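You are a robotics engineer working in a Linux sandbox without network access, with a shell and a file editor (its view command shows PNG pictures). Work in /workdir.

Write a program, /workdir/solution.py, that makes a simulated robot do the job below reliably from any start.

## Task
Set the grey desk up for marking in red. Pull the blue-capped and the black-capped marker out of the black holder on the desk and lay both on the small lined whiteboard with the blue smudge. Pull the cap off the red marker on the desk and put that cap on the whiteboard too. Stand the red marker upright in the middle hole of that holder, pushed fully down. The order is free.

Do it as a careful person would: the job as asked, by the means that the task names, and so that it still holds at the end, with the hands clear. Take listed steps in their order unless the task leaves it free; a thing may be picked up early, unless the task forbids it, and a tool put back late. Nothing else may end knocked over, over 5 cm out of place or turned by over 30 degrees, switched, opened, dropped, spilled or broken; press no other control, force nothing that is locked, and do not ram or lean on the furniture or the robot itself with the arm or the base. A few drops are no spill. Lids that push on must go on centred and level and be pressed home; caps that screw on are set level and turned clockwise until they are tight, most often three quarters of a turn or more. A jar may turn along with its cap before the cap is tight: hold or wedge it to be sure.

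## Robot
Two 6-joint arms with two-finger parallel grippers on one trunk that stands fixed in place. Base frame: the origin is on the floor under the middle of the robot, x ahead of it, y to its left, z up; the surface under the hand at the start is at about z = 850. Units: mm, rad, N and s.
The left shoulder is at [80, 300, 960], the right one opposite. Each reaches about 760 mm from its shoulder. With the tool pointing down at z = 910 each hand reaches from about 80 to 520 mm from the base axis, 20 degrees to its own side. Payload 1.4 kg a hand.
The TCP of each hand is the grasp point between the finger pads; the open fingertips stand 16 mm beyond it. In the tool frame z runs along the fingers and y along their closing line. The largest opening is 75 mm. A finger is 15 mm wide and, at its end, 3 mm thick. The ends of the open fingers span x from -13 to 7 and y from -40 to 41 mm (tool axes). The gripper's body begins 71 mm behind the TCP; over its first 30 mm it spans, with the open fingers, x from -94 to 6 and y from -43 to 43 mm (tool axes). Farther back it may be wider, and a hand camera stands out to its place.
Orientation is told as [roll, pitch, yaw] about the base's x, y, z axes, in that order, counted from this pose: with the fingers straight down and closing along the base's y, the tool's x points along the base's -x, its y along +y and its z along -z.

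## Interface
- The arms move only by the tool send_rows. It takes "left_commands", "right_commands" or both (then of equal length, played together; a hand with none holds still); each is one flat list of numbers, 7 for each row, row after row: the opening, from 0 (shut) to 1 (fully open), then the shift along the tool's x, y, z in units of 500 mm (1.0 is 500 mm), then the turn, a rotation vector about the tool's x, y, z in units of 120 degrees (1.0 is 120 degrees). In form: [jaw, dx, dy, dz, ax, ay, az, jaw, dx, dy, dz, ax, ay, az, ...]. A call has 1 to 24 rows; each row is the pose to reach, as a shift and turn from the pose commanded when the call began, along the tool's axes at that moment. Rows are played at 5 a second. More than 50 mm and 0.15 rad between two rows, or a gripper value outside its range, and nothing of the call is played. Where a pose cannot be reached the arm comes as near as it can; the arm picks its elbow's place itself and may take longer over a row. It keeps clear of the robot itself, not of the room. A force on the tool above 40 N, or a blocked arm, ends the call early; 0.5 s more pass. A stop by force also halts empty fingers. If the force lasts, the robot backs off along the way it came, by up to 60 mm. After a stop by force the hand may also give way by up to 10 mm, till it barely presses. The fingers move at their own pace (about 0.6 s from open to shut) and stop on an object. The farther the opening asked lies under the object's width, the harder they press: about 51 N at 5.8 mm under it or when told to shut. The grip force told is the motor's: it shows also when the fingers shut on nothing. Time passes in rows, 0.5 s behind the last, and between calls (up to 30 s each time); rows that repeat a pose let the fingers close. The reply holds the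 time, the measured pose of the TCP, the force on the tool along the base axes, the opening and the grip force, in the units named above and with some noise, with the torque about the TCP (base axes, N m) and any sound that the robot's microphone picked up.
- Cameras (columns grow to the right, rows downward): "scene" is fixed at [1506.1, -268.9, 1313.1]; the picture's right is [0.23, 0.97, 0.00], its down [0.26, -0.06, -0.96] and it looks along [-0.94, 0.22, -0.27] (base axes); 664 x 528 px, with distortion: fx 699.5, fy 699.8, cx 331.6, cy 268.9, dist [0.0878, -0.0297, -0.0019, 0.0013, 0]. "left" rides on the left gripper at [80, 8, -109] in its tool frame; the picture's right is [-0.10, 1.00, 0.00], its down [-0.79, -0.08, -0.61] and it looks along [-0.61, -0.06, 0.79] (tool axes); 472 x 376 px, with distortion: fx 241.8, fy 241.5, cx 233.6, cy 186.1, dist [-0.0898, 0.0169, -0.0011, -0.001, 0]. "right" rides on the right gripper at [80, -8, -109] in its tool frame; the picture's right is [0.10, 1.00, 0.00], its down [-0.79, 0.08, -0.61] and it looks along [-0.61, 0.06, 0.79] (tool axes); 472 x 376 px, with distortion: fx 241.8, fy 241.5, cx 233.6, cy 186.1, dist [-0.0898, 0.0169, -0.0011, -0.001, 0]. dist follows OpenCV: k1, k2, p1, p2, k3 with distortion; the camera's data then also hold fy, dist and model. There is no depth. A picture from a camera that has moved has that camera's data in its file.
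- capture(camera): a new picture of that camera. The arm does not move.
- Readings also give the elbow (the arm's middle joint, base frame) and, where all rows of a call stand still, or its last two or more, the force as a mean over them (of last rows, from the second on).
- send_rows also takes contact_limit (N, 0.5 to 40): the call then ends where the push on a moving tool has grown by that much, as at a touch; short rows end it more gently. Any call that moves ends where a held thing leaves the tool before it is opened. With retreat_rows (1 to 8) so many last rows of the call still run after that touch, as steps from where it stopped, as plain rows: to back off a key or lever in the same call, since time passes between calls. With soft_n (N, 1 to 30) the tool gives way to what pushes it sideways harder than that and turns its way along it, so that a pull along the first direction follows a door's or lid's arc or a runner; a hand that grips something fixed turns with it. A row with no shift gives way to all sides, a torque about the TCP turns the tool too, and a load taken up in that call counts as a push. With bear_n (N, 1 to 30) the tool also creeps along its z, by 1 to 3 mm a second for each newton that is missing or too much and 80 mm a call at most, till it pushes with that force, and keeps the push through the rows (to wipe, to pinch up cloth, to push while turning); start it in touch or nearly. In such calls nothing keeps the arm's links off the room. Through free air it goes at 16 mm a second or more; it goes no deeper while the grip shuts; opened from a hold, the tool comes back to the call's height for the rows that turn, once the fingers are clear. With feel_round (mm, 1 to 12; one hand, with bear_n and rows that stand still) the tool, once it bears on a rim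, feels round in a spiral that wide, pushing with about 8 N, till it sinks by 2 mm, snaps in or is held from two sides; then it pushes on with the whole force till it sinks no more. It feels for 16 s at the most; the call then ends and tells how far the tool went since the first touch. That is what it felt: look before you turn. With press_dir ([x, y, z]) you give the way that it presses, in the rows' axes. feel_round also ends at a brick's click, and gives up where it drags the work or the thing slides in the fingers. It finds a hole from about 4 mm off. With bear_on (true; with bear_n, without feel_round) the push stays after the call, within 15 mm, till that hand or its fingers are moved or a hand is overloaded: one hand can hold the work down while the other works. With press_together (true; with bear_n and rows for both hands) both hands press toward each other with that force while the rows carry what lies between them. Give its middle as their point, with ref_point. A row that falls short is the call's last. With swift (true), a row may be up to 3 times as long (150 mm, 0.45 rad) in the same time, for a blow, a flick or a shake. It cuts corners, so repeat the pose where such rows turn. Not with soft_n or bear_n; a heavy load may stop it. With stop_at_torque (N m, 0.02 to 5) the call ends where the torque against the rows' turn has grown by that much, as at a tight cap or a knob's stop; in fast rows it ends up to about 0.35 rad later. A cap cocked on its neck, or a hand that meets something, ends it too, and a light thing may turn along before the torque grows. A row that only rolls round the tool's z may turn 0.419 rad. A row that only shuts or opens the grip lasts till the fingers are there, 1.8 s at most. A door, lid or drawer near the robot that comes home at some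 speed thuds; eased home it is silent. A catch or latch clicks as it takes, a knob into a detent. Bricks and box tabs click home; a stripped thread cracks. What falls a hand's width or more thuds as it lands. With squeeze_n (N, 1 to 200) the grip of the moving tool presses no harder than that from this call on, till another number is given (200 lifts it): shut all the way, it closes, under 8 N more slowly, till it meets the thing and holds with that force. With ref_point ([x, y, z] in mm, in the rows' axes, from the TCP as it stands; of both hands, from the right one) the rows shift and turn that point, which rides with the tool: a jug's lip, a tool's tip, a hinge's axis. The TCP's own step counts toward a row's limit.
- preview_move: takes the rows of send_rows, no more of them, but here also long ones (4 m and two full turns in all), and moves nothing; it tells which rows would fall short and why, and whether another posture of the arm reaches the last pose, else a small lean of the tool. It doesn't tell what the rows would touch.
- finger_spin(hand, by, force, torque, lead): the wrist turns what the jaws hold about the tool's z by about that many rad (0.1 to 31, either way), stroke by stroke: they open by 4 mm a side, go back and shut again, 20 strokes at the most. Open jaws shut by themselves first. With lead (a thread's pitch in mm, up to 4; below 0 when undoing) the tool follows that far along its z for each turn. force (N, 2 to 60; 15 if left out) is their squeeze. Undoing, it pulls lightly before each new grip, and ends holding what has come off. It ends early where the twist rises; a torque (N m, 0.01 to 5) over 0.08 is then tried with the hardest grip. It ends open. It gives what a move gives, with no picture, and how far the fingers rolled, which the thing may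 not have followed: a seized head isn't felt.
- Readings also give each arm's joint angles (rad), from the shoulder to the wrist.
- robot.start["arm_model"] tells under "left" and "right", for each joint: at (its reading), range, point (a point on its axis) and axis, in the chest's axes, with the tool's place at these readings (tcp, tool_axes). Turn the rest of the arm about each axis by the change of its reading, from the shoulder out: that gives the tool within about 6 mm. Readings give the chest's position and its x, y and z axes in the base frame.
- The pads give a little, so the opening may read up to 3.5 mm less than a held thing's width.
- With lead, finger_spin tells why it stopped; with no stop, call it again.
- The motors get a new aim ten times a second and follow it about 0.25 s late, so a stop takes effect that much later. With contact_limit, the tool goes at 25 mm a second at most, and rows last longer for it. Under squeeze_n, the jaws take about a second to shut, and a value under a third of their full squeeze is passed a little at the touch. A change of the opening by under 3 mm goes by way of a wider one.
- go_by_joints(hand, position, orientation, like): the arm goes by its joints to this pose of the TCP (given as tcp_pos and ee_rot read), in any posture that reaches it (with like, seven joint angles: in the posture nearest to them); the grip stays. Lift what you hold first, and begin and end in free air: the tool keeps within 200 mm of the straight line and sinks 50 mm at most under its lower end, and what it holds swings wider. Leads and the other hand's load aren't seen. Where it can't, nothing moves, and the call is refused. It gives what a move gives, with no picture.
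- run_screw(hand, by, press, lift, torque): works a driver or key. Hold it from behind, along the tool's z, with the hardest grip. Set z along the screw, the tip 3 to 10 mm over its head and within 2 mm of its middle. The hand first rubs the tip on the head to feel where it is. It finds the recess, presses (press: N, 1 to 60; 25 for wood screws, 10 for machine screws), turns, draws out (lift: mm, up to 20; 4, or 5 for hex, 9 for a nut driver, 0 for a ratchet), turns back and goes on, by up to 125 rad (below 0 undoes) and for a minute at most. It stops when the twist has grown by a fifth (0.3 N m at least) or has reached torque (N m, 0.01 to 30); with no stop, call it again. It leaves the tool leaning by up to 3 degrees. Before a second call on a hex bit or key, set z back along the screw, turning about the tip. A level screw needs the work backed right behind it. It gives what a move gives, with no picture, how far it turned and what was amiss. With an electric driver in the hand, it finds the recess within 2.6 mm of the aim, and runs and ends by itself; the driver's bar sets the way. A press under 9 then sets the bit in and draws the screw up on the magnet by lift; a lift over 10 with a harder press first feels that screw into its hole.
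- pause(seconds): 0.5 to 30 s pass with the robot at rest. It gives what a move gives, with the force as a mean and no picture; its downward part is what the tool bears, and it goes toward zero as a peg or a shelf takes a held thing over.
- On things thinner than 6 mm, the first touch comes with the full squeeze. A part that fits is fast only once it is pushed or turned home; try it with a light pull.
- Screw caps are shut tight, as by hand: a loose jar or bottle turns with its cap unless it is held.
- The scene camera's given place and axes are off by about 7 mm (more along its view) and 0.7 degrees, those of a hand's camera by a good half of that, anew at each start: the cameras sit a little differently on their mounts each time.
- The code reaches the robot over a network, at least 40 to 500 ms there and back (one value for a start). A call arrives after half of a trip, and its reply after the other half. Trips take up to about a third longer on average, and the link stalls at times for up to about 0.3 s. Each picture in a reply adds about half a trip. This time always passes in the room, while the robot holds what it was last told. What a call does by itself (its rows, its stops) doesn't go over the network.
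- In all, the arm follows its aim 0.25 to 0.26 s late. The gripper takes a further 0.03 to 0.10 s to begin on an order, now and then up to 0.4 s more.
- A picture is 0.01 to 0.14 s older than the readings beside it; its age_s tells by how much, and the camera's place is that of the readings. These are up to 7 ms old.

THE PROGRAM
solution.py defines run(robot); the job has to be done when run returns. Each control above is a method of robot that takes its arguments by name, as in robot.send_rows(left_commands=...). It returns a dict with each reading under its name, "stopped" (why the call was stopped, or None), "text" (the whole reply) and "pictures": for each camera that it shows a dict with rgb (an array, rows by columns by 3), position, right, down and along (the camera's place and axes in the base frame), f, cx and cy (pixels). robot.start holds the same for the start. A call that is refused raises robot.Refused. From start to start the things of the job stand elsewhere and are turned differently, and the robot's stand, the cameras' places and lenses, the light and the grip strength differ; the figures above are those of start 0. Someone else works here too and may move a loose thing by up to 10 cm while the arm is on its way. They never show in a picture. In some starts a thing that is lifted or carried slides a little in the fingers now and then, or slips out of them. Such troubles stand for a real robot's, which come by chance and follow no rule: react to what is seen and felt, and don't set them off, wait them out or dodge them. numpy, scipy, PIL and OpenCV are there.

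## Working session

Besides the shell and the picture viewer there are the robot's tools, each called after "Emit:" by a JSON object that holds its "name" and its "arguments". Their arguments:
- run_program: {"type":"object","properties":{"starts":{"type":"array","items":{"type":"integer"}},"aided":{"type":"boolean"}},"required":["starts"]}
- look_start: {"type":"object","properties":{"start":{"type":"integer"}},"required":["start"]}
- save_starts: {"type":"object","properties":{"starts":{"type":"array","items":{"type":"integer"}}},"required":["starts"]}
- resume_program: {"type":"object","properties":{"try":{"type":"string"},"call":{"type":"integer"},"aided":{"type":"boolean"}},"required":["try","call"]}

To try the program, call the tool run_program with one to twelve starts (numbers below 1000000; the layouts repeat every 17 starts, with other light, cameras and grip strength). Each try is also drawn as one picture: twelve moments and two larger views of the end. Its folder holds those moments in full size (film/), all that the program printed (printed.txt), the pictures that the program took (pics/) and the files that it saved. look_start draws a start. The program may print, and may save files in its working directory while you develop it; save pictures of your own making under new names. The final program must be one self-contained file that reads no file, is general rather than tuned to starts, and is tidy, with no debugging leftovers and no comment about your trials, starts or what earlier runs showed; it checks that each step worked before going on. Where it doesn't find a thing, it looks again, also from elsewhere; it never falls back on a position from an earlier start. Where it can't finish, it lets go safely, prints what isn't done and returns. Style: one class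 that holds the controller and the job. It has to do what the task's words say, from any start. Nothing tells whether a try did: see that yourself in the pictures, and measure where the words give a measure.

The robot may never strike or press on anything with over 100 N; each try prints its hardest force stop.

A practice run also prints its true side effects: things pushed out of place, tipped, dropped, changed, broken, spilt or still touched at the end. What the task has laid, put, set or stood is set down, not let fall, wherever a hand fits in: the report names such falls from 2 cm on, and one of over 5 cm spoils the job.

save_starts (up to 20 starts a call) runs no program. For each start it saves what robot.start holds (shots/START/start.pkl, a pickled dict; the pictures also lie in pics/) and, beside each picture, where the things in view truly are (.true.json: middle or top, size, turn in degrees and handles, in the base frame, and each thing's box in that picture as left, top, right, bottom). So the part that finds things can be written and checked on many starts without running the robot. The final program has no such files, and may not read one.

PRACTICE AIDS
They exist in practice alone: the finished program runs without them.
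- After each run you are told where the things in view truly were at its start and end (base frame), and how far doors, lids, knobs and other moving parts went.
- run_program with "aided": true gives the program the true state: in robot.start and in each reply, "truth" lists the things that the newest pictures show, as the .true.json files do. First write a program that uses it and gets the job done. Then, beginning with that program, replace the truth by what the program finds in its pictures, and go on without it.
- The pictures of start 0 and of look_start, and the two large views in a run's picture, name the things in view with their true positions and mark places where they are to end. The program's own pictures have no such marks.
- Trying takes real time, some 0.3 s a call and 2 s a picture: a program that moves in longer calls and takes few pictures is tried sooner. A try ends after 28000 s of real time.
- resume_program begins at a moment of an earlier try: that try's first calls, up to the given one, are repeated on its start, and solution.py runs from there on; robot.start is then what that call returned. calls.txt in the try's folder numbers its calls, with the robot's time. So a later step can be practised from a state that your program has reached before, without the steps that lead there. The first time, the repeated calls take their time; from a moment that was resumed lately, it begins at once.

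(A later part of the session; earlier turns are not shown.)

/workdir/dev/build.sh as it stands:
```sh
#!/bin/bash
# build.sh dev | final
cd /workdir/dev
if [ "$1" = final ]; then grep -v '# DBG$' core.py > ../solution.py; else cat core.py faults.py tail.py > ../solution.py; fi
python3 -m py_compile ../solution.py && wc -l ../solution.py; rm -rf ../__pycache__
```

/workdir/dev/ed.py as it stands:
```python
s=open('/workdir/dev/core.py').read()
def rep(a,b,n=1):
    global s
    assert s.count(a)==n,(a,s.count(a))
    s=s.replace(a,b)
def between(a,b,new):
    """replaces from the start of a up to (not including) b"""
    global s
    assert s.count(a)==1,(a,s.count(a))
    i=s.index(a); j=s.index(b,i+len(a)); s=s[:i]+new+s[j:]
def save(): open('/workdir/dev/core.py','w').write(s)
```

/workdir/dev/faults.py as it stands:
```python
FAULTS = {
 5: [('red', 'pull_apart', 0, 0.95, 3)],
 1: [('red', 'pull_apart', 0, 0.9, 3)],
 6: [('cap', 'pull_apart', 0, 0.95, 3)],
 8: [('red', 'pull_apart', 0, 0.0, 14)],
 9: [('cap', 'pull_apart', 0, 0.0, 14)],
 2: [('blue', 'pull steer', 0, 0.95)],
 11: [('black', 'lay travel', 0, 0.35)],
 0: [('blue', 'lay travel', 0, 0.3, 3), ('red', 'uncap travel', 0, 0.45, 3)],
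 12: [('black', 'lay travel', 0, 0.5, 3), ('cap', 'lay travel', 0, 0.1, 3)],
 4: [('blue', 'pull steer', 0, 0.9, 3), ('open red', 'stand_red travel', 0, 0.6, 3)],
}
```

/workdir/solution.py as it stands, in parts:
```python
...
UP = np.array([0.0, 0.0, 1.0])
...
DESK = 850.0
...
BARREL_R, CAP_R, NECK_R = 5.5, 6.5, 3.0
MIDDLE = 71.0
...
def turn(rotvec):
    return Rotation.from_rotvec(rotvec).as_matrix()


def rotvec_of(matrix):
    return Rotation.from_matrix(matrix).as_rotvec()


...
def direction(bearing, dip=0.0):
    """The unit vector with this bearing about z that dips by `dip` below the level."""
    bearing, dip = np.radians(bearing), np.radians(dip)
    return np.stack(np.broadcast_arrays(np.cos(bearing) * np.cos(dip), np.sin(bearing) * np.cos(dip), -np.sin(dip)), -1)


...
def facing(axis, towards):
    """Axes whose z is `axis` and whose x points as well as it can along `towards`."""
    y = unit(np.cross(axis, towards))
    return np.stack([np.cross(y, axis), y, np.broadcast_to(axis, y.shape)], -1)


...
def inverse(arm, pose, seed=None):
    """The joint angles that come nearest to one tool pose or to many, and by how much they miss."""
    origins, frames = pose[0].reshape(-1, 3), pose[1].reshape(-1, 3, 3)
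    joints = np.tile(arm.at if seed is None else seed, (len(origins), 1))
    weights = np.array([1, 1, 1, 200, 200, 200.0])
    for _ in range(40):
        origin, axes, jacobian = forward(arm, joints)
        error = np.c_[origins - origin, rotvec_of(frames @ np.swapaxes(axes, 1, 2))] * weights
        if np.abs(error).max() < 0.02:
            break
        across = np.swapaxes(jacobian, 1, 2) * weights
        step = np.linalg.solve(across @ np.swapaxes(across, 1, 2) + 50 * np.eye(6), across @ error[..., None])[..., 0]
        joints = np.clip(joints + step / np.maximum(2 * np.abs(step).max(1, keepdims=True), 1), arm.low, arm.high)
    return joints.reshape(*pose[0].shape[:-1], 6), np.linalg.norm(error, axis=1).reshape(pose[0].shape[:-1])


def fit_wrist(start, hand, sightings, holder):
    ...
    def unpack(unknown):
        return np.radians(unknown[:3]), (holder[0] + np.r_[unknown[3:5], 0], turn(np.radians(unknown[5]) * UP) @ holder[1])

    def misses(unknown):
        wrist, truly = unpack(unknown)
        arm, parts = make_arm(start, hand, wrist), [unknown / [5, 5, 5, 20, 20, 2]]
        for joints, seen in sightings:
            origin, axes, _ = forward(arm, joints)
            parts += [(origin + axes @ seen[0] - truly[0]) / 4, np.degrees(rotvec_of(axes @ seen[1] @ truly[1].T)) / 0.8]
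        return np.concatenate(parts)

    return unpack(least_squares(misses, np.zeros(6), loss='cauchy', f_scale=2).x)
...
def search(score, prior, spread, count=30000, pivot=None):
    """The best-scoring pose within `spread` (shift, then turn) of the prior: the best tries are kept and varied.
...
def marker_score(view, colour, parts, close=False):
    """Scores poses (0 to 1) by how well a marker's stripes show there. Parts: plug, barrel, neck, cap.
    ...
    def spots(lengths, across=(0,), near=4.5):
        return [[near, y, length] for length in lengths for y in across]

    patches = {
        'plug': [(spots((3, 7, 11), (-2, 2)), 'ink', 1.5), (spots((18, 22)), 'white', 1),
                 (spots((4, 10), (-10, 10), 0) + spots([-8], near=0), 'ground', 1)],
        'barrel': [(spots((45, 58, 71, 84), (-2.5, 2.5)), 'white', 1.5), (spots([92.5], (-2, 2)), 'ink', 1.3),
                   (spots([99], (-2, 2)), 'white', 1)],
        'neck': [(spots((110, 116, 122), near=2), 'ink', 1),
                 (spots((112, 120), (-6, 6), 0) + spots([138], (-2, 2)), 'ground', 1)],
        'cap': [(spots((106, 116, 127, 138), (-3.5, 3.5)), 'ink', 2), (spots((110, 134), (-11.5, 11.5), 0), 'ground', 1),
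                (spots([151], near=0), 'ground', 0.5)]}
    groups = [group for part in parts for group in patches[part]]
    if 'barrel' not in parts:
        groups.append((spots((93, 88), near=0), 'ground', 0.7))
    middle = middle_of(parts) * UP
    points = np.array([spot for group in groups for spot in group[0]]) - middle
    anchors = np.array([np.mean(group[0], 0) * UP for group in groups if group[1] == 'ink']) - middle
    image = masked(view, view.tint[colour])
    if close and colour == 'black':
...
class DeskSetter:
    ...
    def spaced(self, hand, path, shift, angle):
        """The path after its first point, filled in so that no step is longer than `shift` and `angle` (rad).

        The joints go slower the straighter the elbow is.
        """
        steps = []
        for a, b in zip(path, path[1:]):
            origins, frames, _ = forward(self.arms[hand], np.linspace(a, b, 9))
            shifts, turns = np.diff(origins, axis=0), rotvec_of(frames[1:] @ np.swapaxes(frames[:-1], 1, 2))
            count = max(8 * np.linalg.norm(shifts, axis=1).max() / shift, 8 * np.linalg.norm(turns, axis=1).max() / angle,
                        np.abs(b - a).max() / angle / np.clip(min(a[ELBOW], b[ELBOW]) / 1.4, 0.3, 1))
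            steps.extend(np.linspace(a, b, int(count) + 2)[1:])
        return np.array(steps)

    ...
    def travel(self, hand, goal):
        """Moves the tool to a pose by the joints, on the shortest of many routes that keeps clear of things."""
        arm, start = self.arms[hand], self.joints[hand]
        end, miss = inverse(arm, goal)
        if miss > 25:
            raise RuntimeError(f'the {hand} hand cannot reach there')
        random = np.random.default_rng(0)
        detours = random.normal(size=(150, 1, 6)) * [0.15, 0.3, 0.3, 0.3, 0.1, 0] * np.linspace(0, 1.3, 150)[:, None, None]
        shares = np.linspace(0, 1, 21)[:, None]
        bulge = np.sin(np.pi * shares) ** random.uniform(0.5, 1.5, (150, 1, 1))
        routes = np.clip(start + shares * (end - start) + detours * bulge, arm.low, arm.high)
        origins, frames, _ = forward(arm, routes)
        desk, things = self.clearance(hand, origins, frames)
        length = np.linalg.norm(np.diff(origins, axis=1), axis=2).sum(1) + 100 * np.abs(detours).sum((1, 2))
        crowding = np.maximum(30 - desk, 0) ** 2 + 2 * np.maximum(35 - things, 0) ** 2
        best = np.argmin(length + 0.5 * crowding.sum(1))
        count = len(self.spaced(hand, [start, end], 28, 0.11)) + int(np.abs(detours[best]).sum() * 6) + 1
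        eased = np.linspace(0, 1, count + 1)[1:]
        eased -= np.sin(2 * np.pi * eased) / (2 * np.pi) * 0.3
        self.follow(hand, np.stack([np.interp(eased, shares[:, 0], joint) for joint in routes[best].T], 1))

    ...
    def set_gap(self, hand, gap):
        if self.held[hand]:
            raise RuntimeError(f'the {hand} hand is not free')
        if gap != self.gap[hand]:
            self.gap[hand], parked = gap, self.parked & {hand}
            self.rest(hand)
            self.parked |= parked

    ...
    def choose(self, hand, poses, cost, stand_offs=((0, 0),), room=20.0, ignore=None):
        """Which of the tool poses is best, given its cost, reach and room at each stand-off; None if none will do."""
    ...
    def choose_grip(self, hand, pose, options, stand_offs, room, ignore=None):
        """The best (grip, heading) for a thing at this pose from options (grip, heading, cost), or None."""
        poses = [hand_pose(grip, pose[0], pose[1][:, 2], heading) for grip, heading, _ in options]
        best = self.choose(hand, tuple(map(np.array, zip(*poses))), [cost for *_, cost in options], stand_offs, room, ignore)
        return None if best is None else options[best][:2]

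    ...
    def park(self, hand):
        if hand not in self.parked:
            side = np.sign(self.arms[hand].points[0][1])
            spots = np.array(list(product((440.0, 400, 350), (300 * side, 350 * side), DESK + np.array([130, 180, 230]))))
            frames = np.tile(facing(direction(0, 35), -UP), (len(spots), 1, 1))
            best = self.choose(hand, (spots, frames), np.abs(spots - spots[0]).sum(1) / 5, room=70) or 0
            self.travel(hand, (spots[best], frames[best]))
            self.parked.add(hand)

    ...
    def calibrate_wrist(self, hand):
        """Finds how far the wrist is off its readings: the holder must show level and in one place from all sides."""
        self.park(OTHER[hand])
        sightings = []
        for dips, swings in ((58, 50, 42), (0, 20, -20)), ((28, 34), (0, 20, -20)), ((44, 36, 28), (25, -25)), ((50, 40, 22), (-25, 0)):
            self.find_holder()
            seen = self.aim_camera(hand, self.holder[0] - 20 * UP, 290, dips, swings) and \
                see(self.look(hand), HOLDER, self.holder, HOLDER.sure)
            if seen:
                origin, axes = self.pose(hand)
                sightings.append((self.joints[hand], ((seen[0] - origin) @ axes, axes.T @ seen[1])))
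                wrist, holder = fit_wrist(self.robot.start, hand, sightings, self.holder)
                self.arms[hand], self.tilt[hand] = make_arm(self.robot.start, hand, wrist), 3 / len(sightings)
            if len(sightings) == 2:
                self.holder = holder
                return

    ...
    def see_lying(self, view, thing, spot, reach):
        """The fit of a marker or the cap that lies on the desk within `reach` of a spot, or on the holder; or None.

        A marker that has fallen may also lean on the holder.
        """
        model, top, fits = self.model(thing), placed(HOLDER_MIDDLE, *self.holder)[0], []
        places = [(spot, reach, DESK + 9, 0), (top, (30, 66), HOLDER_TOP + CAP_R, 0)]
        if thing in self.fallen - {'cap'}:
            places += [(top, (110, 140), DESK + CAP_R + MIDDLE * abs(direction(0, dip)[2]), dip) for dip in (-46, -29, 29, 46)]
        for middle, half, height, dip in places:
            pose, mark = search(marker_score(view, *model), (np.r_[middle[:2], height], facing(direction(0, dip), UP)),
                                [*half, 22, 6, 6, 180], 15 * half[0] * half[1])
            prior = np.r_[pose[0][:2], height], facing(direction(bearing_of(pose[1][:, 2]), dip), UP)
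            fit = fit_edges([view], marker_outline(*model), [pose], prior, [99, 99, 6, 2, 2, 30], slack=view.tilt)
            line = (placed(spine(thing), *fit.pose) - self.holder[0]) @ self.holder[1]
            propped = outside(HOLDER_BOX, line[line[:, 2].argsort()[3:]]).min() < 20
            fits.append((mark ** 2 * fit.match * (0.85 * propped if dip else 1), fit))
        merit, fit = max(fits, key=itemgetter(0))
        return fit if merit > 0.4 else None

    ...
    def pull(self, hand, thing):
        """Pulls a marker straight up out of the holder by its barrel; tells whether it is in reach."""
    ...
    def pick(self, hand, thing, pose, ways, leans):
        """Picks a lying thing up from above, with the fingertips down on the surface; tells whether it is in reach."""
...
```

```bash
cd /workdir/dev && python3 - <<'E'
from ed import *
rep("""        joints = np.clip(joints + step / np.maximum(2 * np.abs(step).max(1, keepdims=True), 1), arm.low, arm.high)
""","""        joints = np.clip(joints + step / np.maximum(2 * np.abs(step).max(1, keepdims=True), 1), arm.low, arm.high)
""")
rep("""        return np.radians(unknown[:3]), (holder[0] + np.r_[unknown[3:5], 0], turn(np.radians(unknown[5]) * UP) @ holder[1])
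""","""        moved = holder[0] + np.r_[unknown[3:5], 0], turn(np.radians(unknown[5]) * UP) @ holder[1]
        return np.radians(unknown[:3]), moved
""")
rep("""            parts += [(origin + axes @ seen[0] - truly[0]) / 4, np.degrees(rotvec_of(axes @ seen[1] @ truly[1].T)) / 0.8]
""","""            parts += [(origin + axes @ seen[0] - truly[0]) / 4,
                      np.degrees(rotvec_of(axes @ seen[1] @ truly[1].T)) / 0.8]
""")
rep("""        'cap': [(spots((106, 116, 127, 138), (-3.5, 3.5)), 'ink', 2), (spots((110, 134), (-11.5, 11.5), 0), 'ground', 1),
                (spots([151], near=0), 'ground', 0.5)]}""","""        'cap': [(spots((106, 116, 127, 138), (-3.5, 3.5)), 'ink', 2),
                (spots((110, 134), (-11.5, 11.5), 0), 'ground', 1), (spots([151], near=0), 'ground', 0.5)]}""")
rep("""            count = max(8 * np.linalg.norm(shifts, axis=1).max() / shift, 8 * np.linalg.norm(turns, axis=1).max() / angle,
""","""            count = max(8 * np.linalg.norm(shifts, axis=1).max() / shift,
                        8 * np.linalg.norm(turns, axis=1).max() / angle,
""")
rep("""        detours = random.normal(size=(150, 1, 6)) * [0.15, 0.3, 0.3, 0.3, 0.1, 0] * np.linspace(0, 1.3, 150)[:, None, None]
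""","""        widths = np.linspace(0, 1.3, 150)[:, None, None]
        detours = random.normal(size=(150, 1, 6)) * [0.15, 0.3, 0.3, 0.3, 0.1, 0] * widths
""")
rep("""        best = self.choose(hand, tuple(map(np.array, zip(*poses))), [cost for *_, cost in options], stand_offs, room, ignore)
""","""        costs = [cost for *_, cost in options]
        best = self.choose(hand, tuple(map(np.array, zip(*poses))), costs, stand_offs, room, ignore)
""")
rep("""            spots = np.array(list(product((440.0, 400, 350), (300 * side, 350 * side), DESK + np.array([130, 180, 230]))))
""","""            spots = np.array(list(product((440.0, 400, 350), (300 * side, 350 * side), (130, 180, 230)))) + DESK * UP
""")
rep("""        for dips, swings in ((58, 50, 42), (0, 20, -20)), ((28, 34), (0, 20, -20)), ((44, 36, 28), (25, -25)), ((50, 40, 22), (-25, 0)):
""","""        for dips, swings in (((58, 50, 42), (0, 20, -20)), ((28, 34), (0, 20, -20)),
                             ((44, 36, 28), (25, -25)), ((50, 40, 22), (-25, 0))):
""")
rep("""            places += [(top, (110, 140), DESK + CAP_R + MIDDLE * abs(direction(0, dip)[2]), dip) for dip in (-46, -29, 29, 46)]
""","""            places += [(top, (110, 140), DESK + CAP_R + MIDDLE * abs(direction(0, dip)[2]), dip)
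                       for dip in (-46, -29, 29, 46)]
""")
rep("""            pose, mark = search(marker_score(view, *model), (np.r_[middle[:2], height], facing(direction(0, dip), UP)),
                                [*half, 22, 6, 6, 180], 15 * half[0] * half[1])
""","""            about = np.r_[middle[:2], height], facing(direction(0, dip), UP)
            pose, mark = search(marker_score(view, *model), about, [*half, 22, 6, 6, 180], 15 * half[0] * half[1])
""")
save()
E
./build.sh final; cd ..; awk 'length>120{print FNR": "$0}' solution.py
```

```text
1412 ../solution.py
1048:             if not self.held[hand] and (self.pick(hand, thing, pose, (1, -1), leans) if pose else self.pull(hand, thing)):
1166:         """Gets the red marker into the right hand with its tail on the camera's side, laying it down anew if need be."""
```

```bash
cd /workdir/dev && python3 - <<'E'
from ed import *
rep("""            if not self.held[hand] and (self.pick(hand, thing, pose, (1, -1), leans) if pose else self.pull(hand, thing)):
                return
""","""            if self.held[hand]:
                continue
            if self.pick(hand, thing, pose, (1, -1), leans) if pose else self.pull(hand, thing):
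                return
""")
rep("""Gets the red marker into the right hand with its tail on the camera's side, laying it down anew if need be.""",
    """Gets the red marker into the right hand, tail on the camera's side, laying it down anew if need be.""")
save()
E
./build.sh final; cd ..; awk 'length>120{print FNR": "$0}' solution.py; grep -c -i "debug" solution.py; python3 -c "import solution" && rm -rf __pycache__; cp solution.py dev/final_v9.py; md5sum solution.py; ls runs | sed 's/.*start//' | sort -n | uniq | tr '\n' ' '
```

```text
1414 ../solution.py
0
0839fb6c878dcb68e716ce9ed6365b79  solution.py
4 98 99 100 101 102 103 104 105 106 107 108 109 110 111 112 113 114 115 116 117 118 119 120 121 136 137 138 140 141 142 143 144 153 154 155 157 158 159 160 161 162 166 172 174 176 178 180 181 182 183 184 185 186 188 204 205 206 208 210 211 212 217 221 222 223 226 227 228 230 231 232 235 238 239 240 242 243 244 246 247 249 250 1001 2003 3005 4007 5009 6011 7013 8015 9017 10019 11021 12023 
```

Emit:
{"name": "run_program", "arguments": {"starts": [20001,20502,21003,21504,22005,22506,23007,23508,24009,24510,25011,25512]}}

```text
start 20001: the program ran to its end; ended at 240 s after 155 calls; force stops 0; side effects: none; picture: runs/024_start20001/film.png
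truly, at the start (base frame, mm): blue marker middle [550.0, -43.0, 948.0], turned -90.0 degrees; lap whiteboard middle [458.0, 159.0, 852.0], turned -90.0 degrees; black marker middle [550.0, -120.0, 948.0], turned -50.0 degrees; red marker middle [469.0, -134.0, 856.0], turned 0.0 degrees; lap whiteboard top [458.0, 159.0, 855.0], turned -90.0 degrees; desk marker holder second hole top [550.0, -81.0, 882.0], turned -90.0 degrees; marker cap middle [469.0, -78.0, 857.0], turned 0.0 degrees; marker cap middle [550.0, -120.0, 1004.0], turned -50.0 degrees; desk marker holder middle [550.0, -70.0, 881.0], turned -90.0 degrees; marker cap middle [550.0, -43.0, 1004.0], turned -90.0 degrees; board cleaner spray trigger middle [655.0, 478.0, 1030.0], turned to -0.0 degrees (shut 0.0, open 20.0); board eraser middle [660.0, 65.0, 865.0], turned -6.0 degrees; board cleaner spray middle [670.0, 505.0, 962.0], turned 60.0 degrees; pendant reset key middle [702.0, -534.0, 897.0], slid to -0.0 (shut 0.0, open 2.0); teach pendant middle [749.0, -513.0, 881.0], turned -89.0 degrees; used paper cup middle [775.0, 510.0, 906.0], turned -90.0 degrees
truly, at the end (base frame, mm): blue marker middle [461.0, 167.0, 861.0], turned 159.0 degrees; lap whiteboard middle [456.0, 160.0, 852.0], turned -90.0 degrees; black marker middle [400.0, 196.0, 861.0], turned -178.0 degrees; red marker middle [553.0, -81.0, 948.0], turned -113.0 degrees; lap whiteboard top [456.0, 160.0, 855.0], turned -90.0 degrees; desk marker holder second hole top [551.0, -81.0, 882.0], turned -90.0 degrees; marker cap middle [400.0, 140.0, 862.0], turned -178.0 degrees; marker cap middle [506.0, 146.0, 862.0], turned -21.0 degrees; marker cap middle [441.0, 114.0, 862.0], turned 159.0 degrees; desk marker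 holder middle [551.0, -69.0, 881.0], turned -90.0 degrees; board cleaner spray trigger middle [655.0, 478.0, 1030.0], turned to -0.0 degrees (shut 0.0, open 20.0); board cleaner spray middle [670.0, 505.0, 962.0], turned 60.0 degrees; board eraser middle [660.0, 65.0, 865.0], turned -6.0 degrees; pendant reset key middle [702.0, -534.0, 897.0], slid to -0.0 (shut 0.0, open 2.0); teach pendant middle [749.0, -513.0, 881.0], turned -89.0 degrees; used paper cup middle [775.0, 510.0, 906.0], turned -90.0 degrees
truly, parts that move: board cleaner spray trigger turns from 0 (shut) to 20 (open) degrees: -0 at the start, -0 to -0 on the way, -0 at the end; pendant reset key slides from 0 (shut) to 2 (open) mm: -0 at the start, -0 to -0 on the way, -0 at the end; laptop space bar slides from 0 (shut) to 2 (open) mm: -0 at the start, -0 to -0 on the way, -0 at the end
The desk is set up.

start 20502: the program ran to its end; ended at 253 s after 159 calls; force stops 0; side effects: none; picture: runs/024_start20502/film.png
truly, at the start (base frame, mm): blue marker middle [600.0, -43.0, 948.0], turned -90.0 degrees; lap whiteboard middle [463.0, 185.0, 852.0], turned -92.0 degrees; black marker middle [600.0, -120.0, 948.0], turned -50.0 degrees; red marker middle [519.0, -134.0, 856.0], turned 0.0 degrees; lap whiteboard top [463.0, 185.0, 855.0], turned -92.0 degrees; desk marker holder second hole top [600.0, -81.0, 882.0], turned -90.0 degrees; marker cap middle [519.0, -78.0, 857.0], turned 0.0 degrees; marker cap middle [600.0, -120.0, 1004.0], turned -50.0 degrees; desk marker holder middle [600.0, -70.0, 881.0], turned -90.0 degrees; marker cap middle [600.0, -43.0, 1004.0], turned -90.0 degrees; board eraser middle [710.0, 65.0, 865.0], turned -6.0 degrees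; board cleaner spray middle [720.0, 505.0, 962.0], turned 60.0 degrees
truly, at the end (base frame, mm): blue marker middle [470.0, 180.0, 861.0], turned -19.0 degrees; lap whiteboard middle [462.0, 185.0, 852.0], turned -92.0 degrees; black marker middle [413.0, 225.0, 861.0], turned -177.0 degrees; red marker middle [602.0, -80.0, 948.0], turned -98.0 degrees; lap whiteboard top [462.0, 185.0, 855.0], turned -92.0 degrees; desk marker holder second hole top [600.0, -81.0, 882.0], turned -90.0 degrees; marker cap middle [489.0, 233.0, 862.0], turned -19.0 degrees; marker cap middle [413.0, 169.0, 862.0], turned -177.0 degrees; marker cap middle [518.0, 151.0, 862.0], turned 160.0 degrees; desk marker holder middle [600.0, -70.0, 881.0], turned -90.0 degrees; board cleaner spray middle [720.0, 505.0, 962.0], turned 60.0 degrees; board eraser middle [710.0, 65.0, 865.0], turned -6.0 degrees; pendant reset key middle [752.0, -534.0, 897.0], slid to -0.0 (shut 0.0, open 2.0); teach pendant middle [799.0, -513.0, 881.0], turned -89.0 degrees; used paper cup middle [825.0, 510.0, 906.0], turned -90.0 degrees
truly, parts that move: board cleaner spray trigger turns from 0 (shut) to 20 (open) degrees: -0 at the start, -0 to -0 on the way, -0 at the end; pendant reset key slides from 0 (shut) to 2 (open) mm: -0 at the start, -0 to -0 on the way, -0 at the end; laptop space bar slides from 0 (shut) to 2 (open) mm: -0 at the start, -0 to -0 on the way, -0 at the end
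The desk is set up.

start 21003: the program ran to its end; ended at 257 s after 154 calls; force stops 0; side effects: none; picture: runs/024_start21003/film.png
truly, at the start (base frame, mm): blue marker middle [600.0, -93.0, 948.0], turned -90.0 degrees; lap whiteboard middle [471.0, 176.0, 852.0], turned 104.0 degrees; black marker middle [600.0, -170.0, 948.0], turned -50.0 degrees; red marker middle [519.0, -184.0, 856.0], turned 0.0 degrees; lap whiteboard top [471.0, 176.0, 855.0], turned 104.0 degrees; desk marker holder second hole top [600.0, -131.0, 882.0], turned -90.0 degrees; marker cap middle [519.0, -128.0, 857.0], turned 0.0 degrees; marker cap middle [600.0, -170.0, 1004.0], turned -50.0 degrees; desk marker holder middle [600.0, -120.0, 881.0], turned -90.0 degrees; marker cap middle [600.0, -93.0, 1004.0], turned -90.0 degrees; board cleaner spray trigger middle [705.0, 428.0, 1030.0], turned to -0.0 degrees (shut 0.0, open 20.0); board cleaner spray middle [720.0, 455.0, 962.0], turned 60.0 degrees; board eraser middle [710.0, 15.0, 865.0], turned -6.0 degrees
truly, at the end (base frame, mm): blue marker middle [463.0, 177.0, 861.0], turned 160.0 degrees; lap whiteboard middle [471.0, 177.0, 852.0], turned 104.0 degrees; black marker middle [497.0, 156.0, 861.0], turned 163.0 degrees; red marker middle [603.0, -131.0, 948.0], turned -114.0 degrees; lap whiteboard top [471.0, 177.0, 855.0], turned 104.0 degrees; desk marker holder second hole top [601.0, -131.0, 882.0], turned -90.0 degrees; marker cap middle [409.0, 237.0, 862.0], turned 60.0 degrees; marker cap middle [444.0, 124.0, 862.0], turned 160.0 degrees; marker cap middle [478.0, 103.0, 862.0], turned 163.0 degrees; desk marker holder middle [601.0, -120.0, 881.0], turned -90.0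 degrees; board cleaner spray trigger middle [705.0, 428.0, 1030.0], turned to -0.0 degrees (shut 0.0, open 20.0); board cleaner spray middle [720.0, 455.0, 962.0], turned 60.0 degrees; board eraser middle [710.0, 15.0, 865.0], turned -6.0 degrees; used paper cup middle [825.0, 460.0, 906.0], turned -90.0 degrees; pendant reset key middle [752.0, -584.0, 897.0], slid to -0.0 (shut 0.0, open 2.0)
truly, parts that move: board cleaner spray trigger turns from 0 (shut) to 20 (open) degrees: -0 at the start, -0 to -0 on the way, -0 at the end; pendant reset key slides from 0 (shut) to 2 (open) mm: -0 at the start, -0 to -0 on the way, -0 at the end; laptop space bar slides from 0 (shut) to 2 (open) mm: -0 at the start, -0 to -0 on the way, -0 at the end
The desk is set up.

start 21504: the program ran to its end; ended at 208 s after 155 calls; force stops 0; side effects: none; picture: runs/024_start21504/film.png
truly, at the start (base frame, mm): blue marker middle [600.0, 7.0, 948.0], turned -90.0 degrees; lap whiteboard middle [478.0, 258.0, 852.0], turned -103.0 degrees; black marker middle [600.0, -70.0, 948.0], turned -50.0 degrees; red marker middle [519.0, -84.0, 856.0], turned 0.0 degrees; lap whiteboard top [478.0, 258.0, 855.0], turned -103.0 degrees; desk marker holder second hole top [600.0, -31.0, 882.0], turned -90.0 degrees; marker cap middle [519.0, -28.0, 857.0], turned 0.0 degrees; marker cap middle [600.0, -70.0, 1004.0], turned -50.0 degrees; desk marker holder middle [600.0, -20.0, 881.0], turned -90.0 degrees; board eraser middle [710.0, 115.0, 865.0], turned -6.0 degrees; marker cap middle [600.0, 7.0, 1004.0], turned -90.0 degrees; pendant reset key middle [752.0, -484.0, 897.0], slid to -0.0 (shut 0.0, open 2.0); board cleaner spray middle [720.0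, 555.0, 962.0], turned 60.0 degrees; teach pendant middle [799.0, -463.0, 881.0], turned -89.0 degrees
truly, at the end (base frame, mm): blue marker middle [470.0, 268.0, 861.0], turned 171.0 degrees; lap whiteboard middle [478.0, 258.0, 852.0], turned -103.0 degrees; black marker middle [517.0, 274.0, 861.0], turned 173.0 degrees; red marker middle [601.0, -30.0, 948.0], turned -92.0 degrees; lap whiteboard top [478.0, 258.0, 855.0], turned -103.0 degrees; desk marker holder second hole top [599.0, -32.0, 882.0], turned -90.0 degrees; marker cap middle [411.0, 216.0, 862.0], turned -9.0 degrees; marker cap middle [461.0, 213.0, 862.0], turned 171.0 degrees; marker cap middle [508.0, 219.0, 862.0], turned 173.0 degrees; desk marker holder middle [599.0, -20.0, 881.0], turned -90.0 degrees; board eraser middle [710.0, 115.0, 865.0], turned -6.0 degrees; board cleaner spray trigger middle [705.0, 528.0, 1030.0], turned to -0.0 degrees (shut 0.0, open 20.0); pendant reset key middle [752.0, -484.0, 897.0], slid to -0.0 (shut 0.0, open 2.0); board cleaner spray middle [720.0, 555.0, 962.0], turned 60.0 degrees; teach pendant middle [799.0, -463.0, 881.0], turned -89.0 degrees
truly, parts that move: pendant reset key slides from 0 (shut) to 2 (open) mm: -0 at the start, -0 to -0 on the way, -0 at the end; board cleaner spray trigger turns from 0 (shut) to 20 (open) degrees: -0 at the start, -0 to -0 on the way, -0 at the end; laptop space bar slides from 0 (shut) to 2 (open) mm: -0 at the start, -0 to -0 on the way, -0 at the end
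The desk is set up.

start 22005: the program ran to its end; ended at 218 s after 158 calls; force stops 0; side effects: none; picture: runs/024_start22005/film.png
truly, at the start (base frame, mm): blue marker middle [550.0, -43.0, 948.0], turned -90.0 degrees; lap whiteboard middle [438.0, 208.0, 852.0], turned -104.0 degrees; black marker middle [550.0, -120.0, 948.0], turned -50.0 degrees; red marker middle [469.0, -134.0, 856.0], turned 0.0 degrees; lap whiteboard top [438.0, 208.0, 855.0], turned -104.0 degrees; desk marker holder second hole top [550.0, -81.0, 882.0], turned -90.0 degrees; marker cap middle [469.0, -78.0, 857.0], turned 0.0 degrees; marker cap middle [550.0, -120.0, 1004.0], turned -50.0 degrees; desk marker holder middle [550.0, -70.0, 881.0], turned -90.0 degrees; marker cap middle [550.0, -43.0, 1004.0], turned -90.0 degrees; board eraser middle [660.0, 65.0, 865.0], turned -6.0 degrees; board cleaner spray middle [670.0, 505.0, 962.0], turned 60.0 degrees; pendant reset key middle [702.0, -534.0, 897.0], slid to -0.0 (shut 0.0, open 2.0); teach pendant middle [749.0, -513.0, 881.0], turned -89.0 degrees; used paper cup middle [775.0, 510.0, 906.0], turned -90.0 degrees
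truly, at the end (base frame, mm): blue marker middle [440.0, 200.0, 861.0], turned -19.0 degrees; lap whiteboard middle [437.0, 208.0, 852.0], turned -104.0 degrees; black marker middle [399.0, 226.0, 861.0], turned -17.0 degrees; red marker middle [552.0, -80.0, 948.0], turned -106.0 degrees; lap whiteboard top [437.0, 208.0, 855.0], turned -104.0 degrees; desk marker holder second hole top [550.0, -81.0, 882.0], turned -90.0 degrees; marker cap middle [418.0, 279.0, 862.0], turned -17.0 degrees; marker cap middle [458.0, 253.0, 862.0], turned -19.0 degrees; marker cap middle [474.0, 167.0, 862.0], turned -19.0 degrees; desk marker holder middle [550.0, -70.0, 881.0], turned -90.0 degrees; board cleaner spray trigger middle [655.0, 478.0, 1030.0], turned to -0.0 degrees (shut 0.0, open 20.0); board cleaner spray middle [670.0, 505.0, 962.0], turned 60.0 degrees; board eraser middle [660.0, 65.0, 865.0], turned -6.0 degrees; pendant reset key middle [702.0, -534.0, 897.0], slid to -0.0 (shut 0.0, open 2.0); teach pendant middle [749.0, -513.0, 881.0], turned -89.0 degrees; used paper cup middle [775.0, 510.0, 906.0], turned -90.0 degrees
truly, parts that move: pendant reset key slides from 0 (shut) to 2 (open) mm: -0 at the start, -0 to -0 on the way, -0 at the end; board cleaner spray trigger turns from 0 (shut) to 20 (open) degrees: -0 at the start, -0 to -0 on the way, -0 at the end; laptop space bar slides from 0 (shut) to 2 (open) mm: -0 at the start, -0 to -0 on the way, -0 at the end
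The desk is set up.

start 22506: the program ran to its end; ended at 266 s after 165 calls; force stops 0; side effects: none; picture: runs/024_start22506/film.png
truly, at the start (base frame, mm): blue marker middle [550.0, -43.0, 948.0], turned -90.0 degrees; lap whiteboard middle [397.0, 108.0, 852.0], turned 90.0 degrees; black marker middle [550.0, -120.0, 948.0], turned -50.0 degrees; red marker middle [469.0, -134.0, 856.0], turned 0.0 degrees; lap whiteboard top [397.0, 108.0, 855.0], turned 90.0 degrees; desk marker holder second hole top [550.0, -81.0, 882.0], turned -90.0 degrees; marker cap middle [469.0, -78.0, 857.0], turned 0.0 degrees; marker cap middle [550.0, -120.0, 1004.0], turned -50.0 degrees; desk marker holder middle [550.0, -70.0, 881.0], turned -90.0 degrees; marker cap middle [550.0, -43.0, 1004.0], turned -90.0 degrees; board cleaner spray middle [670.0, 505.0, 962.0], turned 60.0 degrees; board eraser middle [660.0, 65.0, 865.0], turned -6.0 degrees; pendant reset key middle [702.0, -534.0, 897.0], slid to -0.0 (shut 0.0, open 2.0); teach pendant middle [749.0, -513.0, 881.0], turned -89.0 degrees; used paper cup middle [775.0, 510.0, 906.0], turned -90.0 degrees
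truly, at the end (base frame, mm): blue marker middle [403.0, 113.0, 861.0], turned 160.0 degrees; lap whiteboard middle [396.0, 108.0, 852.0], turned 90.0 degrees; black marker middle [443.0, 88.0, 861.0], turned -17.0 degrees; red marker middle [551.0, -79.0, 948.0], turned -105.0 degrees; lap whiteboard top [396.0, 108.0, 855.0], turned 90.0 degrees; desk marker holder second hole top [550.0, -81.0, 882.0], turned -90.0 degrees; marker cap middle [370.0, 193.0, 862.0], turned 121.0 degrees; marker cap middle [462.0, 141.0, 862.0], turned -17.0 degrees; desk marker holder middle [550.0, -70.0, 881.0], turned -90.0 degrees; marker cap middle [384.0, 60.0, 862.0], turned 160.0 degrees; board eraser middle [660.0, 65.0, 865.0], turned -6.0 degrees; pendant reset key middle [702.0, -534.0, 897.0], slid to -0.0 (shut 0.0, open 2.0); teach pendant middle [749.0, -513.0, 881.0], turned -89.0 degrees
truly, parts that move: pendant reset key slides from 0 (shut) to 2 (open) mm: -0 at the start, -0 to -0 on the way, -0 at the end; board cleaner spray trigger turns from 0 (shut) to 20 (open) degrees: -0 at the start, -0 to -0 on the way, -0 at the end; laptop space bar slides from 0 (shut) to 2 (open) mm: -0 at the start, -0 to -0 on the way, -0 at the end
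The desk is set up.

start 23007: the program ran to its end; ended at 221 s after 159 calls; force stops 0; side effects: none; picture: runs/024_start23007/film.png
truly, at the start (base frame, mm): blue marker middle [550.0, -43.0, 948.0], turned -90.0 degrees; lap whiteboard middle [465.0, 188.0, 852.0], turned -93.0 degrees; black marker middle [550.0, -120.0, 948.0], turned -50.0 degrees; red marker middle [469.0, -134.0, 856.0], turned 0.0 degrees; lap whiteboard top [465.0, 188.0, 855.0], turned -93.0 degrees; desk marker holder second hole top [550.0, -81.0, 882.0], turned -90.0 degrees; marker cap middle [469.0, -78.0, 857.0], turned 0.0 degrees; marker cap middle [550.0, -120.0, 1004.0], turned -50.0 degrees; desk marker holder middle [550.0, -70.0, 881.0], turned -90.0 degrees; marker cap middle [550.0, -43.0, 1004.0], turned -90.0 degrees; board cleaner spray trigger middle [655.0, 478.0, 1030.0], turned to -0.0 degrees (shut 0.0, open 20.0); board cleaner spray middle [670.0, 505.0, 962.0], turned 60.0 degrees; board eraser middle [660.0, 65.0, 865.0], turned -6.0 degrees; pendant reset key middle [702.0, -534.0, 897.0], slid to -0.0 (shut 0.0, open 2.0); teach pendant middle [749.0, -513.0, 881.0], turned -89.0 degrees; used paper cup middle [775.0, 510.0, 906.0], turned -90.0 degrees
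truly, at the end (base frame, mm): blue marker middle [462.0, 193.0, 861.0], turned 161.0 degrees; lap whiteboard middle [464.0, 189.0, 852.0], turned -93.0 degrees; black marker middle [413.0, 215.0, 861.0], turned -18.0 degrees; red marker middle [550.0, -80.0, 948.0], turned -111.0 degrees; lap whiteboard top [464.0, 189.0, 855.0], turned -93.0 degrees; desk marker holder second hole top [550.0, -81.0, 882.0], turned -90.0 degrees; marker cap middle [432.0, 268.0, 862.0], turned -18.0 degrees; marker cap middle [506.0, 174.0, 862.0], turned 160.0 degrees; marker cap middle [443.0, 140.0, 862.0], turned 161.0 degrees; desk marker holder middle [550.0, -70.0, 881.0], turned -90.0 degrees; board cleaner spray trigger middle [655.0, 478.0, 1030.0], turned to -0.0 degrees (shut 0.0, open 20.0); board cleaner spray middle [670.0, 505.0, 962.0], turned 60.0 degrees; board eraser middle [660.0, 65.0, 865.0], turned -6.0 degrees; pendant reset key middle [702.0, -534.0, 897.0], slid to -0.0 (shut 0.0, open 2.0); teach pendant middle [749.0, -513.0, 881.0], turned -89.0 degrees; used paper cup middle [775.0, 510.0, 906.0], turned -90.0 degrees
truly, parts that move: board cleaner spray trigger turns from 0 (shut) to 20 (open) degrees: -0 at the start, -0 to -0 on the way, -0 at the end; pendant reset key slides from 0 (shut) to 2 (open) mm: -0 at the start, -0 to -0 on the way, -0 at the end; laptop space bar slides from 0 (shut) to 2 (open) mm: -0 at the start, -0 to -0 on the way, -0 at the end
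The desk is set up.

start 23508: the program ran to its end; ended at 246 s after 160 calls; force stops 0; side effects: none; picture: runs/024_start23508/film.png
truly, at the start (base frame, mm): blue marker middle [650.0, -43.0, 948.0], turned -90.0 degrees; lap whiteboard middle [543.0, 171.0, 852.0], turned -87.0 degrees; black marker middle [650.0, -120.0, 948.0], turned -50.0 degrees; red marker middle [569.0, -134.0, 856.0], turned 0.0 degrees; lap whiteboard top [543.0, 171.0, 855.0], turned -87.0 degrees; desk marker holder second hole top [650.0, -81.0, 882.0], turned -90.0 degrees; marker cap middle [569.0, -78.0, 857.0], turned 0.0 degrees; marker cap middle [650.0, -120.0, 1004.0], turned -50.0 degrees; desk marker holder middle [650.0, -70.0, 881.0], turned -90.0 degrees; marker cap middle [650.0, -43.0, 1004.0], turned -90.0 degrees; board eraser middle [760.0, 65.0, 865.0], turned -6.0 degrees; board cleaner spray middle [770.0, 505.0, 962.0], turned 60.0 degrees
truly, at the end (base frame, mm): blue marker middle [534.0, 176.0, 861.0], turned 0.0 degrees; lap whiteboard middle [543.0, 171.0, 852.0], turned -87.0 degrees; black marker middle [488.0, 190.0, 861.0], turned 2.0 degrees; red marker middle [652.0, -79.0, 948.0], turned -96.0 degrees; lap whiteboard top [543.0, 171.0, 855.0], turned -87.0 degrees; desk marker holder second hole top [650.0, -81.0, 882.0], turned -90.0 degrees; marker cap middle [489.0, 246.0, 862.0], turned 2.0 degrees; marker cap middle [534.0, 233.0, 862.0], turned 0.0 degrees; marker cap middle [584.0, 217.0, 862.0], turned -179.0 degrees; desk marker holder middle [650.0, -69.0, 881.0], turned -90.0 degrees; board cleaner spray middle [770.0, 505.0, 962.0], turned 60.0 degrees; board eraser middle [760.0, 65.0, 865.0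], turned -6.0 degrees; pendant reset key middle [802.0, -534.0, 897.0], slid to -0.0 (shut 0.0, open 2.0)
truly, parts that move: board cleaner spray trigger turns from 0 (shut) to 20 (open) degrees: -0 at the start, -0 to -0 on the way, -0 at the end; pendant reset key slides from 0 (shut) to 2 (open) mm: -0 at the start, -0 to -0 on the way, -0 at the end; laptop space bar slides from 0 (shut) to 2 (open) mm: -0 at the start, -0 to -0 on the way, -0 at the end
The desk is set up.

start 24009: the program ran to its end; ended at 228 s after 159 calls; force stops 0; side effects: none; picture: runs/024_start24009/film.png
truly, at the start (base frame, mm): blue marker middle [550.0, -43.0, 948.0], turned -90.0 degrees; lap whiteboard middle [471.0, 255.0, 852.0], turned 176.0 degrees; black marker middle [550.0, -120.0, 948.0], turned -50.0 degrees; red marker middle [469.0, -134.0, 856.0], turned 0.0 degrees; lap whiteboard top [471.0, 255.0, 855.0], turned 176.0 degrees; desk marker holder second hole top [550.0, -81.0, 882.0], turned -90.0 degrees; marker cap middle [469.0, -78.0, 857.0], turned 0.0 degrees; marker cap middle [550.0, -120.0, 1004.0], turned -50.0 degrees; desk marker holder middle [550.0, -70.0, 881.0], turned -90.0 degrees; marker cap middle [550.0, -43.0, 1004.0], turned -90.0 degrees; board cleaner spray middle [670.0, 505.0, 962.0], turned 60.0 degrees; board eraser middle [660.0, 65.0, 865.0], turned -6.0 degrees; pendant reset key middle [702.0, -534.0, 897.0], slid to -0.0 (shut 0.0, open 2.0); teach pendant middle [749.0, -513.0, 881.0], turned -89.0 degrees; used paper cup middle [775.0, 510.0, 906.0], turned -90.0 degrees
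truly, at the end (base frame, mm): blue marker middle [442.0, 253.0, 861.0], turned -40.0 degrees; lap whiteboard middle [471.0, 255.0, 852.0], turned 176.0 degrees; black marker middle [513.0, 238.0, 861.0], turned 139.0 degrees; red marker middle [555.0, -78.0, 948.0], turned -108.0 degrees; lap whiteboard top [471.0, 255.0, 855.0], turned 176.0 degrees; desk marker holder second hole top [553.0, -80.0, 882.0], turned -89.0 degrees; marker cap middle [402.0, 306.0, 862.0], turned 101.0 degrees; marker cap middle [478.0, 296.0, 862.0], turned -40.0 degrees; marker cap middle [551.0, 280.0, 862.0], turned 139.0 degrees; desk marker holder middle [553.0, -69.0, 881.0], turned -89.0 degrees; board cleaner spray trigger middle [655.0, 478.0, 1030.0], turned to -0.0 degrees (shut 0.0, open 20.0); board cleaner spray middle [670.0, 505.0, 962.0], turned 60.0 degrees; board eraser middle [660.0, 65.0, 865.0], turned -6.0 degrees; pendant reset key middle [702.0, -534.0, 897.0], slid to -0.0 (shut 0.0, open 2.0); teach pendant middle [749.0, -513.0, 881.0], turned -89.0 degrees; used paper cup middle [775.0, 510.0, 906.0], turned -90.0 degrees
truly, parts that move: pendant reset key slides from 0 (shut) to 2 (open) mm: -0 at the start, -0 to -0 on the way, -0 at the end; board cleaner spray trigger turns from 0 (shut) to 20 (open) degrees: -0 at the start, -0 to -0 on the way, -0 at the end; laptop space bar slides from 0 (shut) to 2 (open) mm: -0 at the start, -0 to -0 on the way, -0 at the end
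The desk is set up.

start 24510: the program ran to its end; ended at 236 s after 159 calls; force stops 0; side effects: none; picture: runs/024_start24510/film.png
truly, at the start (base frame, mm): blue marker middle [550.0, 7.0, 948.0], turned -90.0 degrees; lap whiteboard middle [456.0, 301.0, 852.0], turned -172.0 degrees; black marker middle [550.0, -70.0, 948.0], turned -50.0 degrees; red marker middle [469.0, -84.0, 856.0], turned 0.0 degrees; lap whiteboard top [456.0, 301.0, 855.0], turned -172.0 degrees; desk marker holder second hole top [550.0, -31.0, 882.0], turned -90.0 degrees; marker cap middle [550.0, -70.0, 1004.0], turned -50.0 degrees; board eraser middle [660.0, 115.0, 865.0], turned -6.0 degrees; desk marker holder middle [550.0, -20.0, 881.0], turned -90.0 degrees; marker cap middle [550.0, 7.0, 1004.0], turned -90.0 degrees; pendant reset key middle [702.0, -484.0, 897.0], slid to -0.0 (shut 0.0, open 2.0); board cleaner spray middle [670.0, 555.0, 962.0], turned 60.0 degrees; teach pendant middle [749.0, -463.0, 881.0], turned -89.0 degrees
truly, at the end (base frame, mm): blue marker middle [460.0, 296.0, 861.0], turned -30.0 degrees; lap whiteboard middle [454.0, 302.0, 852.0], turned -172.0 degrees; black marker middle [401.0, 287.0, 861.0], turned -27.0 degrees; red marker middle [552.0, -30.0, 948.0], turned -125.0 degrees; lap whiteboard top [454.0, 302.0, 855.0], turned -172.0 degrees; desk marker holder second hole top [550.0, -32.0, 882.0], turned -90.0 degrees; marker cap middle [429.0, 336.0, 862.0], turned -28.0 degrees; marker cap middle [488.0, 344.0, 862.0], turned -30.0 degrees; marker cap middle [499.0, 259.0, 862.0], turned -41.0 degrees; board eraser middle [660.0, 115.0, 865.0], turned -6.0 degrees; board cleaner spray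 trigger middle [655.0, 528.0, 1030.0], turned to -0.0 degrees (shut 0.0, open 20.0); desk marker holder middle [550.0, -20.0, 881.0], turned -90.0 degrees; pendant reset key middle [702.0, -484.0, 897.0], slid to -0.0 (shut 0.0, open 2.0); board cleaner spray middle [670.0, 555.0, 962.0], turned 60.0 degrees; teach pendant middle [749.0, -463.0, 881.0], turned -89.0 degrees; used paper cup middle [775.0, 560.0, 906.0], turned -90.0 degrees
truly, parts that move: pendant reset key slides from 0 (shut) to 2 (open) mm: -0 at the start, -0 to -0 on the way, -0 at the end; board cleaner spray trigger turns from 0 (shut) to 20 (open) degrees: -0 at the start, -0 to -0 on the way, -0 at the end; laptop space bar slides from 0 (shut) to 2 (open) mm: -0 at the start, -0 to -0 on the way, -0 at the end
The desk is set up.

start 25011: the program ran to its end; ended at 241 s after 154 calls; force stops 0; side effects: none; picture: runs/024_start25011/film.png
truly, at the start (base frame, mm): blue marker middle [600.0, -43.0, 948.0], turned -90.0 degrees; lap whiteboard middle [466.0, 182.0, 852.0], turned 0.0 degrees; black marker middle [600.0, -120.0, 948.0], turned -50.0 degrees; red marker middle [519.0, -134.0, 856.0], turned 0.0 degrees; lap whiteboard top [466.0, 182.0, 855.0], turned 0.0 degrees; desk marker holder second hole top [600.0, -81.0, 882.0], turned -90.0 degrees; marker cap middle [519.0, -78.0, 857.0], turned 0.0 degrees; marker cap middle [600.0, -120.0, 1004.0], turned -50.0 degrees; desk marker holder middle [600.0, -70.0, 881.0], turned -90.0 degrees; marker cap middle [600.0, -43.0, 1004.0], turned -90.0 degrees; board cleaner spray middle [720.0, 505.0, 962.0], turned 60.0 degrees; board eraser middle [710.0, 65.0, 865.0], turned -6.0 degrees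; pendant reset key middle [752.0, -534.0, 897.0], slid to -0.0 (shut 0.0, open 2.0)
truly, at the end (base frame, mm): blue marker middle [448.0, 177.0, 861.0], turned -39.0 degrees; lap whiteboard middle [465.0, 183.0, 852.0], turned 0.0 degrees; black marker middle [533.0, 187.0, 861.0], turned 153.0 degrees; red marker middle [602.0, -79.0, 948.0], turned -101.0 degrees; lap whiteboard top [465.0, 183.0, 855.0], turned 0.0 degrees; desk marker holder second hole top [600.0, -81.0, 882.0], turned -90.0 degrees; marker cap middle [484.0, 221.0, 862.0], turned -39.0 degrees; marker cap middle [390.0, 212.0, 862.0], turned 81.0 degrees; marker cap middle [505.0, 138.0, 862.0], turned 153.0 degrees; desk marker holder middle [600.0, -70.0, 881.0], turned -90.0 degrees; board cleaner spray middle [720.0, 505.0, 962.0], turned 60.0 degrees; board eraser middle [710.0, 65.0, 865.0], turned -6.0 degrees; pendant reset key middle [752.0, -534.0, 897.0], slid to -0.0 (shut 0.0, open 2.0); teach pendant middle [799.0, -513.0, 881.0], turned -89.0 degrees; used paper cup middle [825.0, 510.0, 906.0], turned -90.0 degrees
truly, parts that move: pendant reset key slides from 0 (shut) to 2 (open) mm: -0 at the start, -0 to -0 on the way, -0 at the end; board cleaner spray trigger turns from 0 (shut) to 20 (open) degrees: -0 at the start, -0 to -0 on the way, -0 at the end; laptop space bar slides from 0 (shut) to 2 (open) mm: -0 at the start, -0 to -0 on the way, -0 at the end
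The desk is set up.

start 25512: the program ran to its end; ended at 263 s after 169 calls; force stops 0; side effects: none; picture: runs/024_start25512/film.png
truly, at the start (base frame, mm): blue marker middle [600.0, -43.0, 948.0], turned -90.0 degrees; lap whiteboard middle [467.0, 208.0, 852.0], turned -71.0 degrees; black marker middle [600.0, -120.0, 948.0], turned -50.0 degrees; red marker middle [519.0, -134.0, 856.0], turned 0.0 degrees; lap whiteboard top [467.0, 208.0, 855.0], turned -71.0 degrees; desk marker holder second hole top [600.0, -81.0, 882.0], turned -90.0 degrees; marker cap middle [519.0, -78.0, 857.0], turned 0.0 degrees; marker cap middle [600.0, -120.0, 1004.0], turned -50.0 degrees; desk marker holder middle [600.0, -70.0, 881.0], turned -90.0 degrees; marker cap middle [600.0, -43.0, 1004.0], turned -90.0 degrees; board eraser middle [710.0, 65.0, 865.0], turned -6.0 degrees; board cleaner spray middle [720.0, 505.0, 962.0], turned 60.0 degrees; pendant reset key middle [752.0, -534.0, 897.0], slid to -0.0 (shut 0.0, open 2.0)
truly, at the end (base frame, mm): blue marker middle [463.0, 197.0, 861.0], turned -9.0 degrees; lap whiteboard middle [467.0, 208.0, 852.0], turned -71.0 degrees; black marker middle [500.0, 177.0, 861.0], turned -7.0 degrees; red marker middle [604.0, -80.0, 948.0], turned -110.0 degrees; lap whiteboard top [467.0, 208.0, 855.0], turned -71.0 degrees; desk marker holder second hole top [602.0, -80.0, 882.0], turned -89.0 degrees; marker cap middle [411.0, 267.0, 862.0], turned -149.0 degrees; marker cap middle [473.0, 253.0, 862.0], turned -9.0 degrees; marker cap middle [510.0, 232.0, 862.0], turned -7.0 degrees; desk marker holder middle [602.0, -69.0, 881.0], turned -89.0 degrees; board cleaner spray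 trigger middle [705.0, 478.0, 1030.0], turned to -0.0 degrees (shut 0.0, open 20.0); board cleaner spray middle [720.0, 505.0, 962.0], turned 60.0 degrees; board eraser middle [710.0, 65.0, 865.0], turned -6.0 degrees; pendant reset key middle [752.0, -534.0, 897.0], slid to -0.0 (shut 0.0, open 2.0); teach pendant middle [799.0, -513.0, 881.0], turned -89.0 degrees; used paper cup middle [825.0, 510.0, 906.0], turned -90.0 degrees
truly, parts that move: pendant reset key slides from 0 (shut) to 2 (open) mm: -0 at the start, -0 to -0 on the way, -0 at the end; board cleaner spray trigger turns from 0 (shut) to 20 (open) degrees: -0 at the start, -0 to -0 on the way, -0 at the end; laptop space bar slides from 0 (shut) to 2 (open) mm: -0 at the start, -0 to -0 on the way, -0 at the end
The desk is set up.
```

```bash
cd /workdir && md5sum solution.py dev/final_v9.py && wc -l solution.py && python3 -c "import ast;ast.parse(open('solution.py').read());print('ok')" && ls runs | tail -15 && ls runs/024_start25512 && grep -nE "open\(|imread|np\.load|pickle|truth|imwrite" solution.py
```

```text
0839fb6c878dcb68e716ce9ed6365b79  solution.py
0839fb6c878dcb68e716ce9ed6365b79  dev/final_v9.py
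1414 solution.py
ok
023_start247
023_start249
023_start250
024_start20001
024_start20502
024_start21003
024_start21504
024_start22005
024_start22506
024_start23007
024_start23508
024_start24009
024_start24510
024_start25011
024_start25512
calls.txt
film
film.png
pics
printed.txt
solution.py
```

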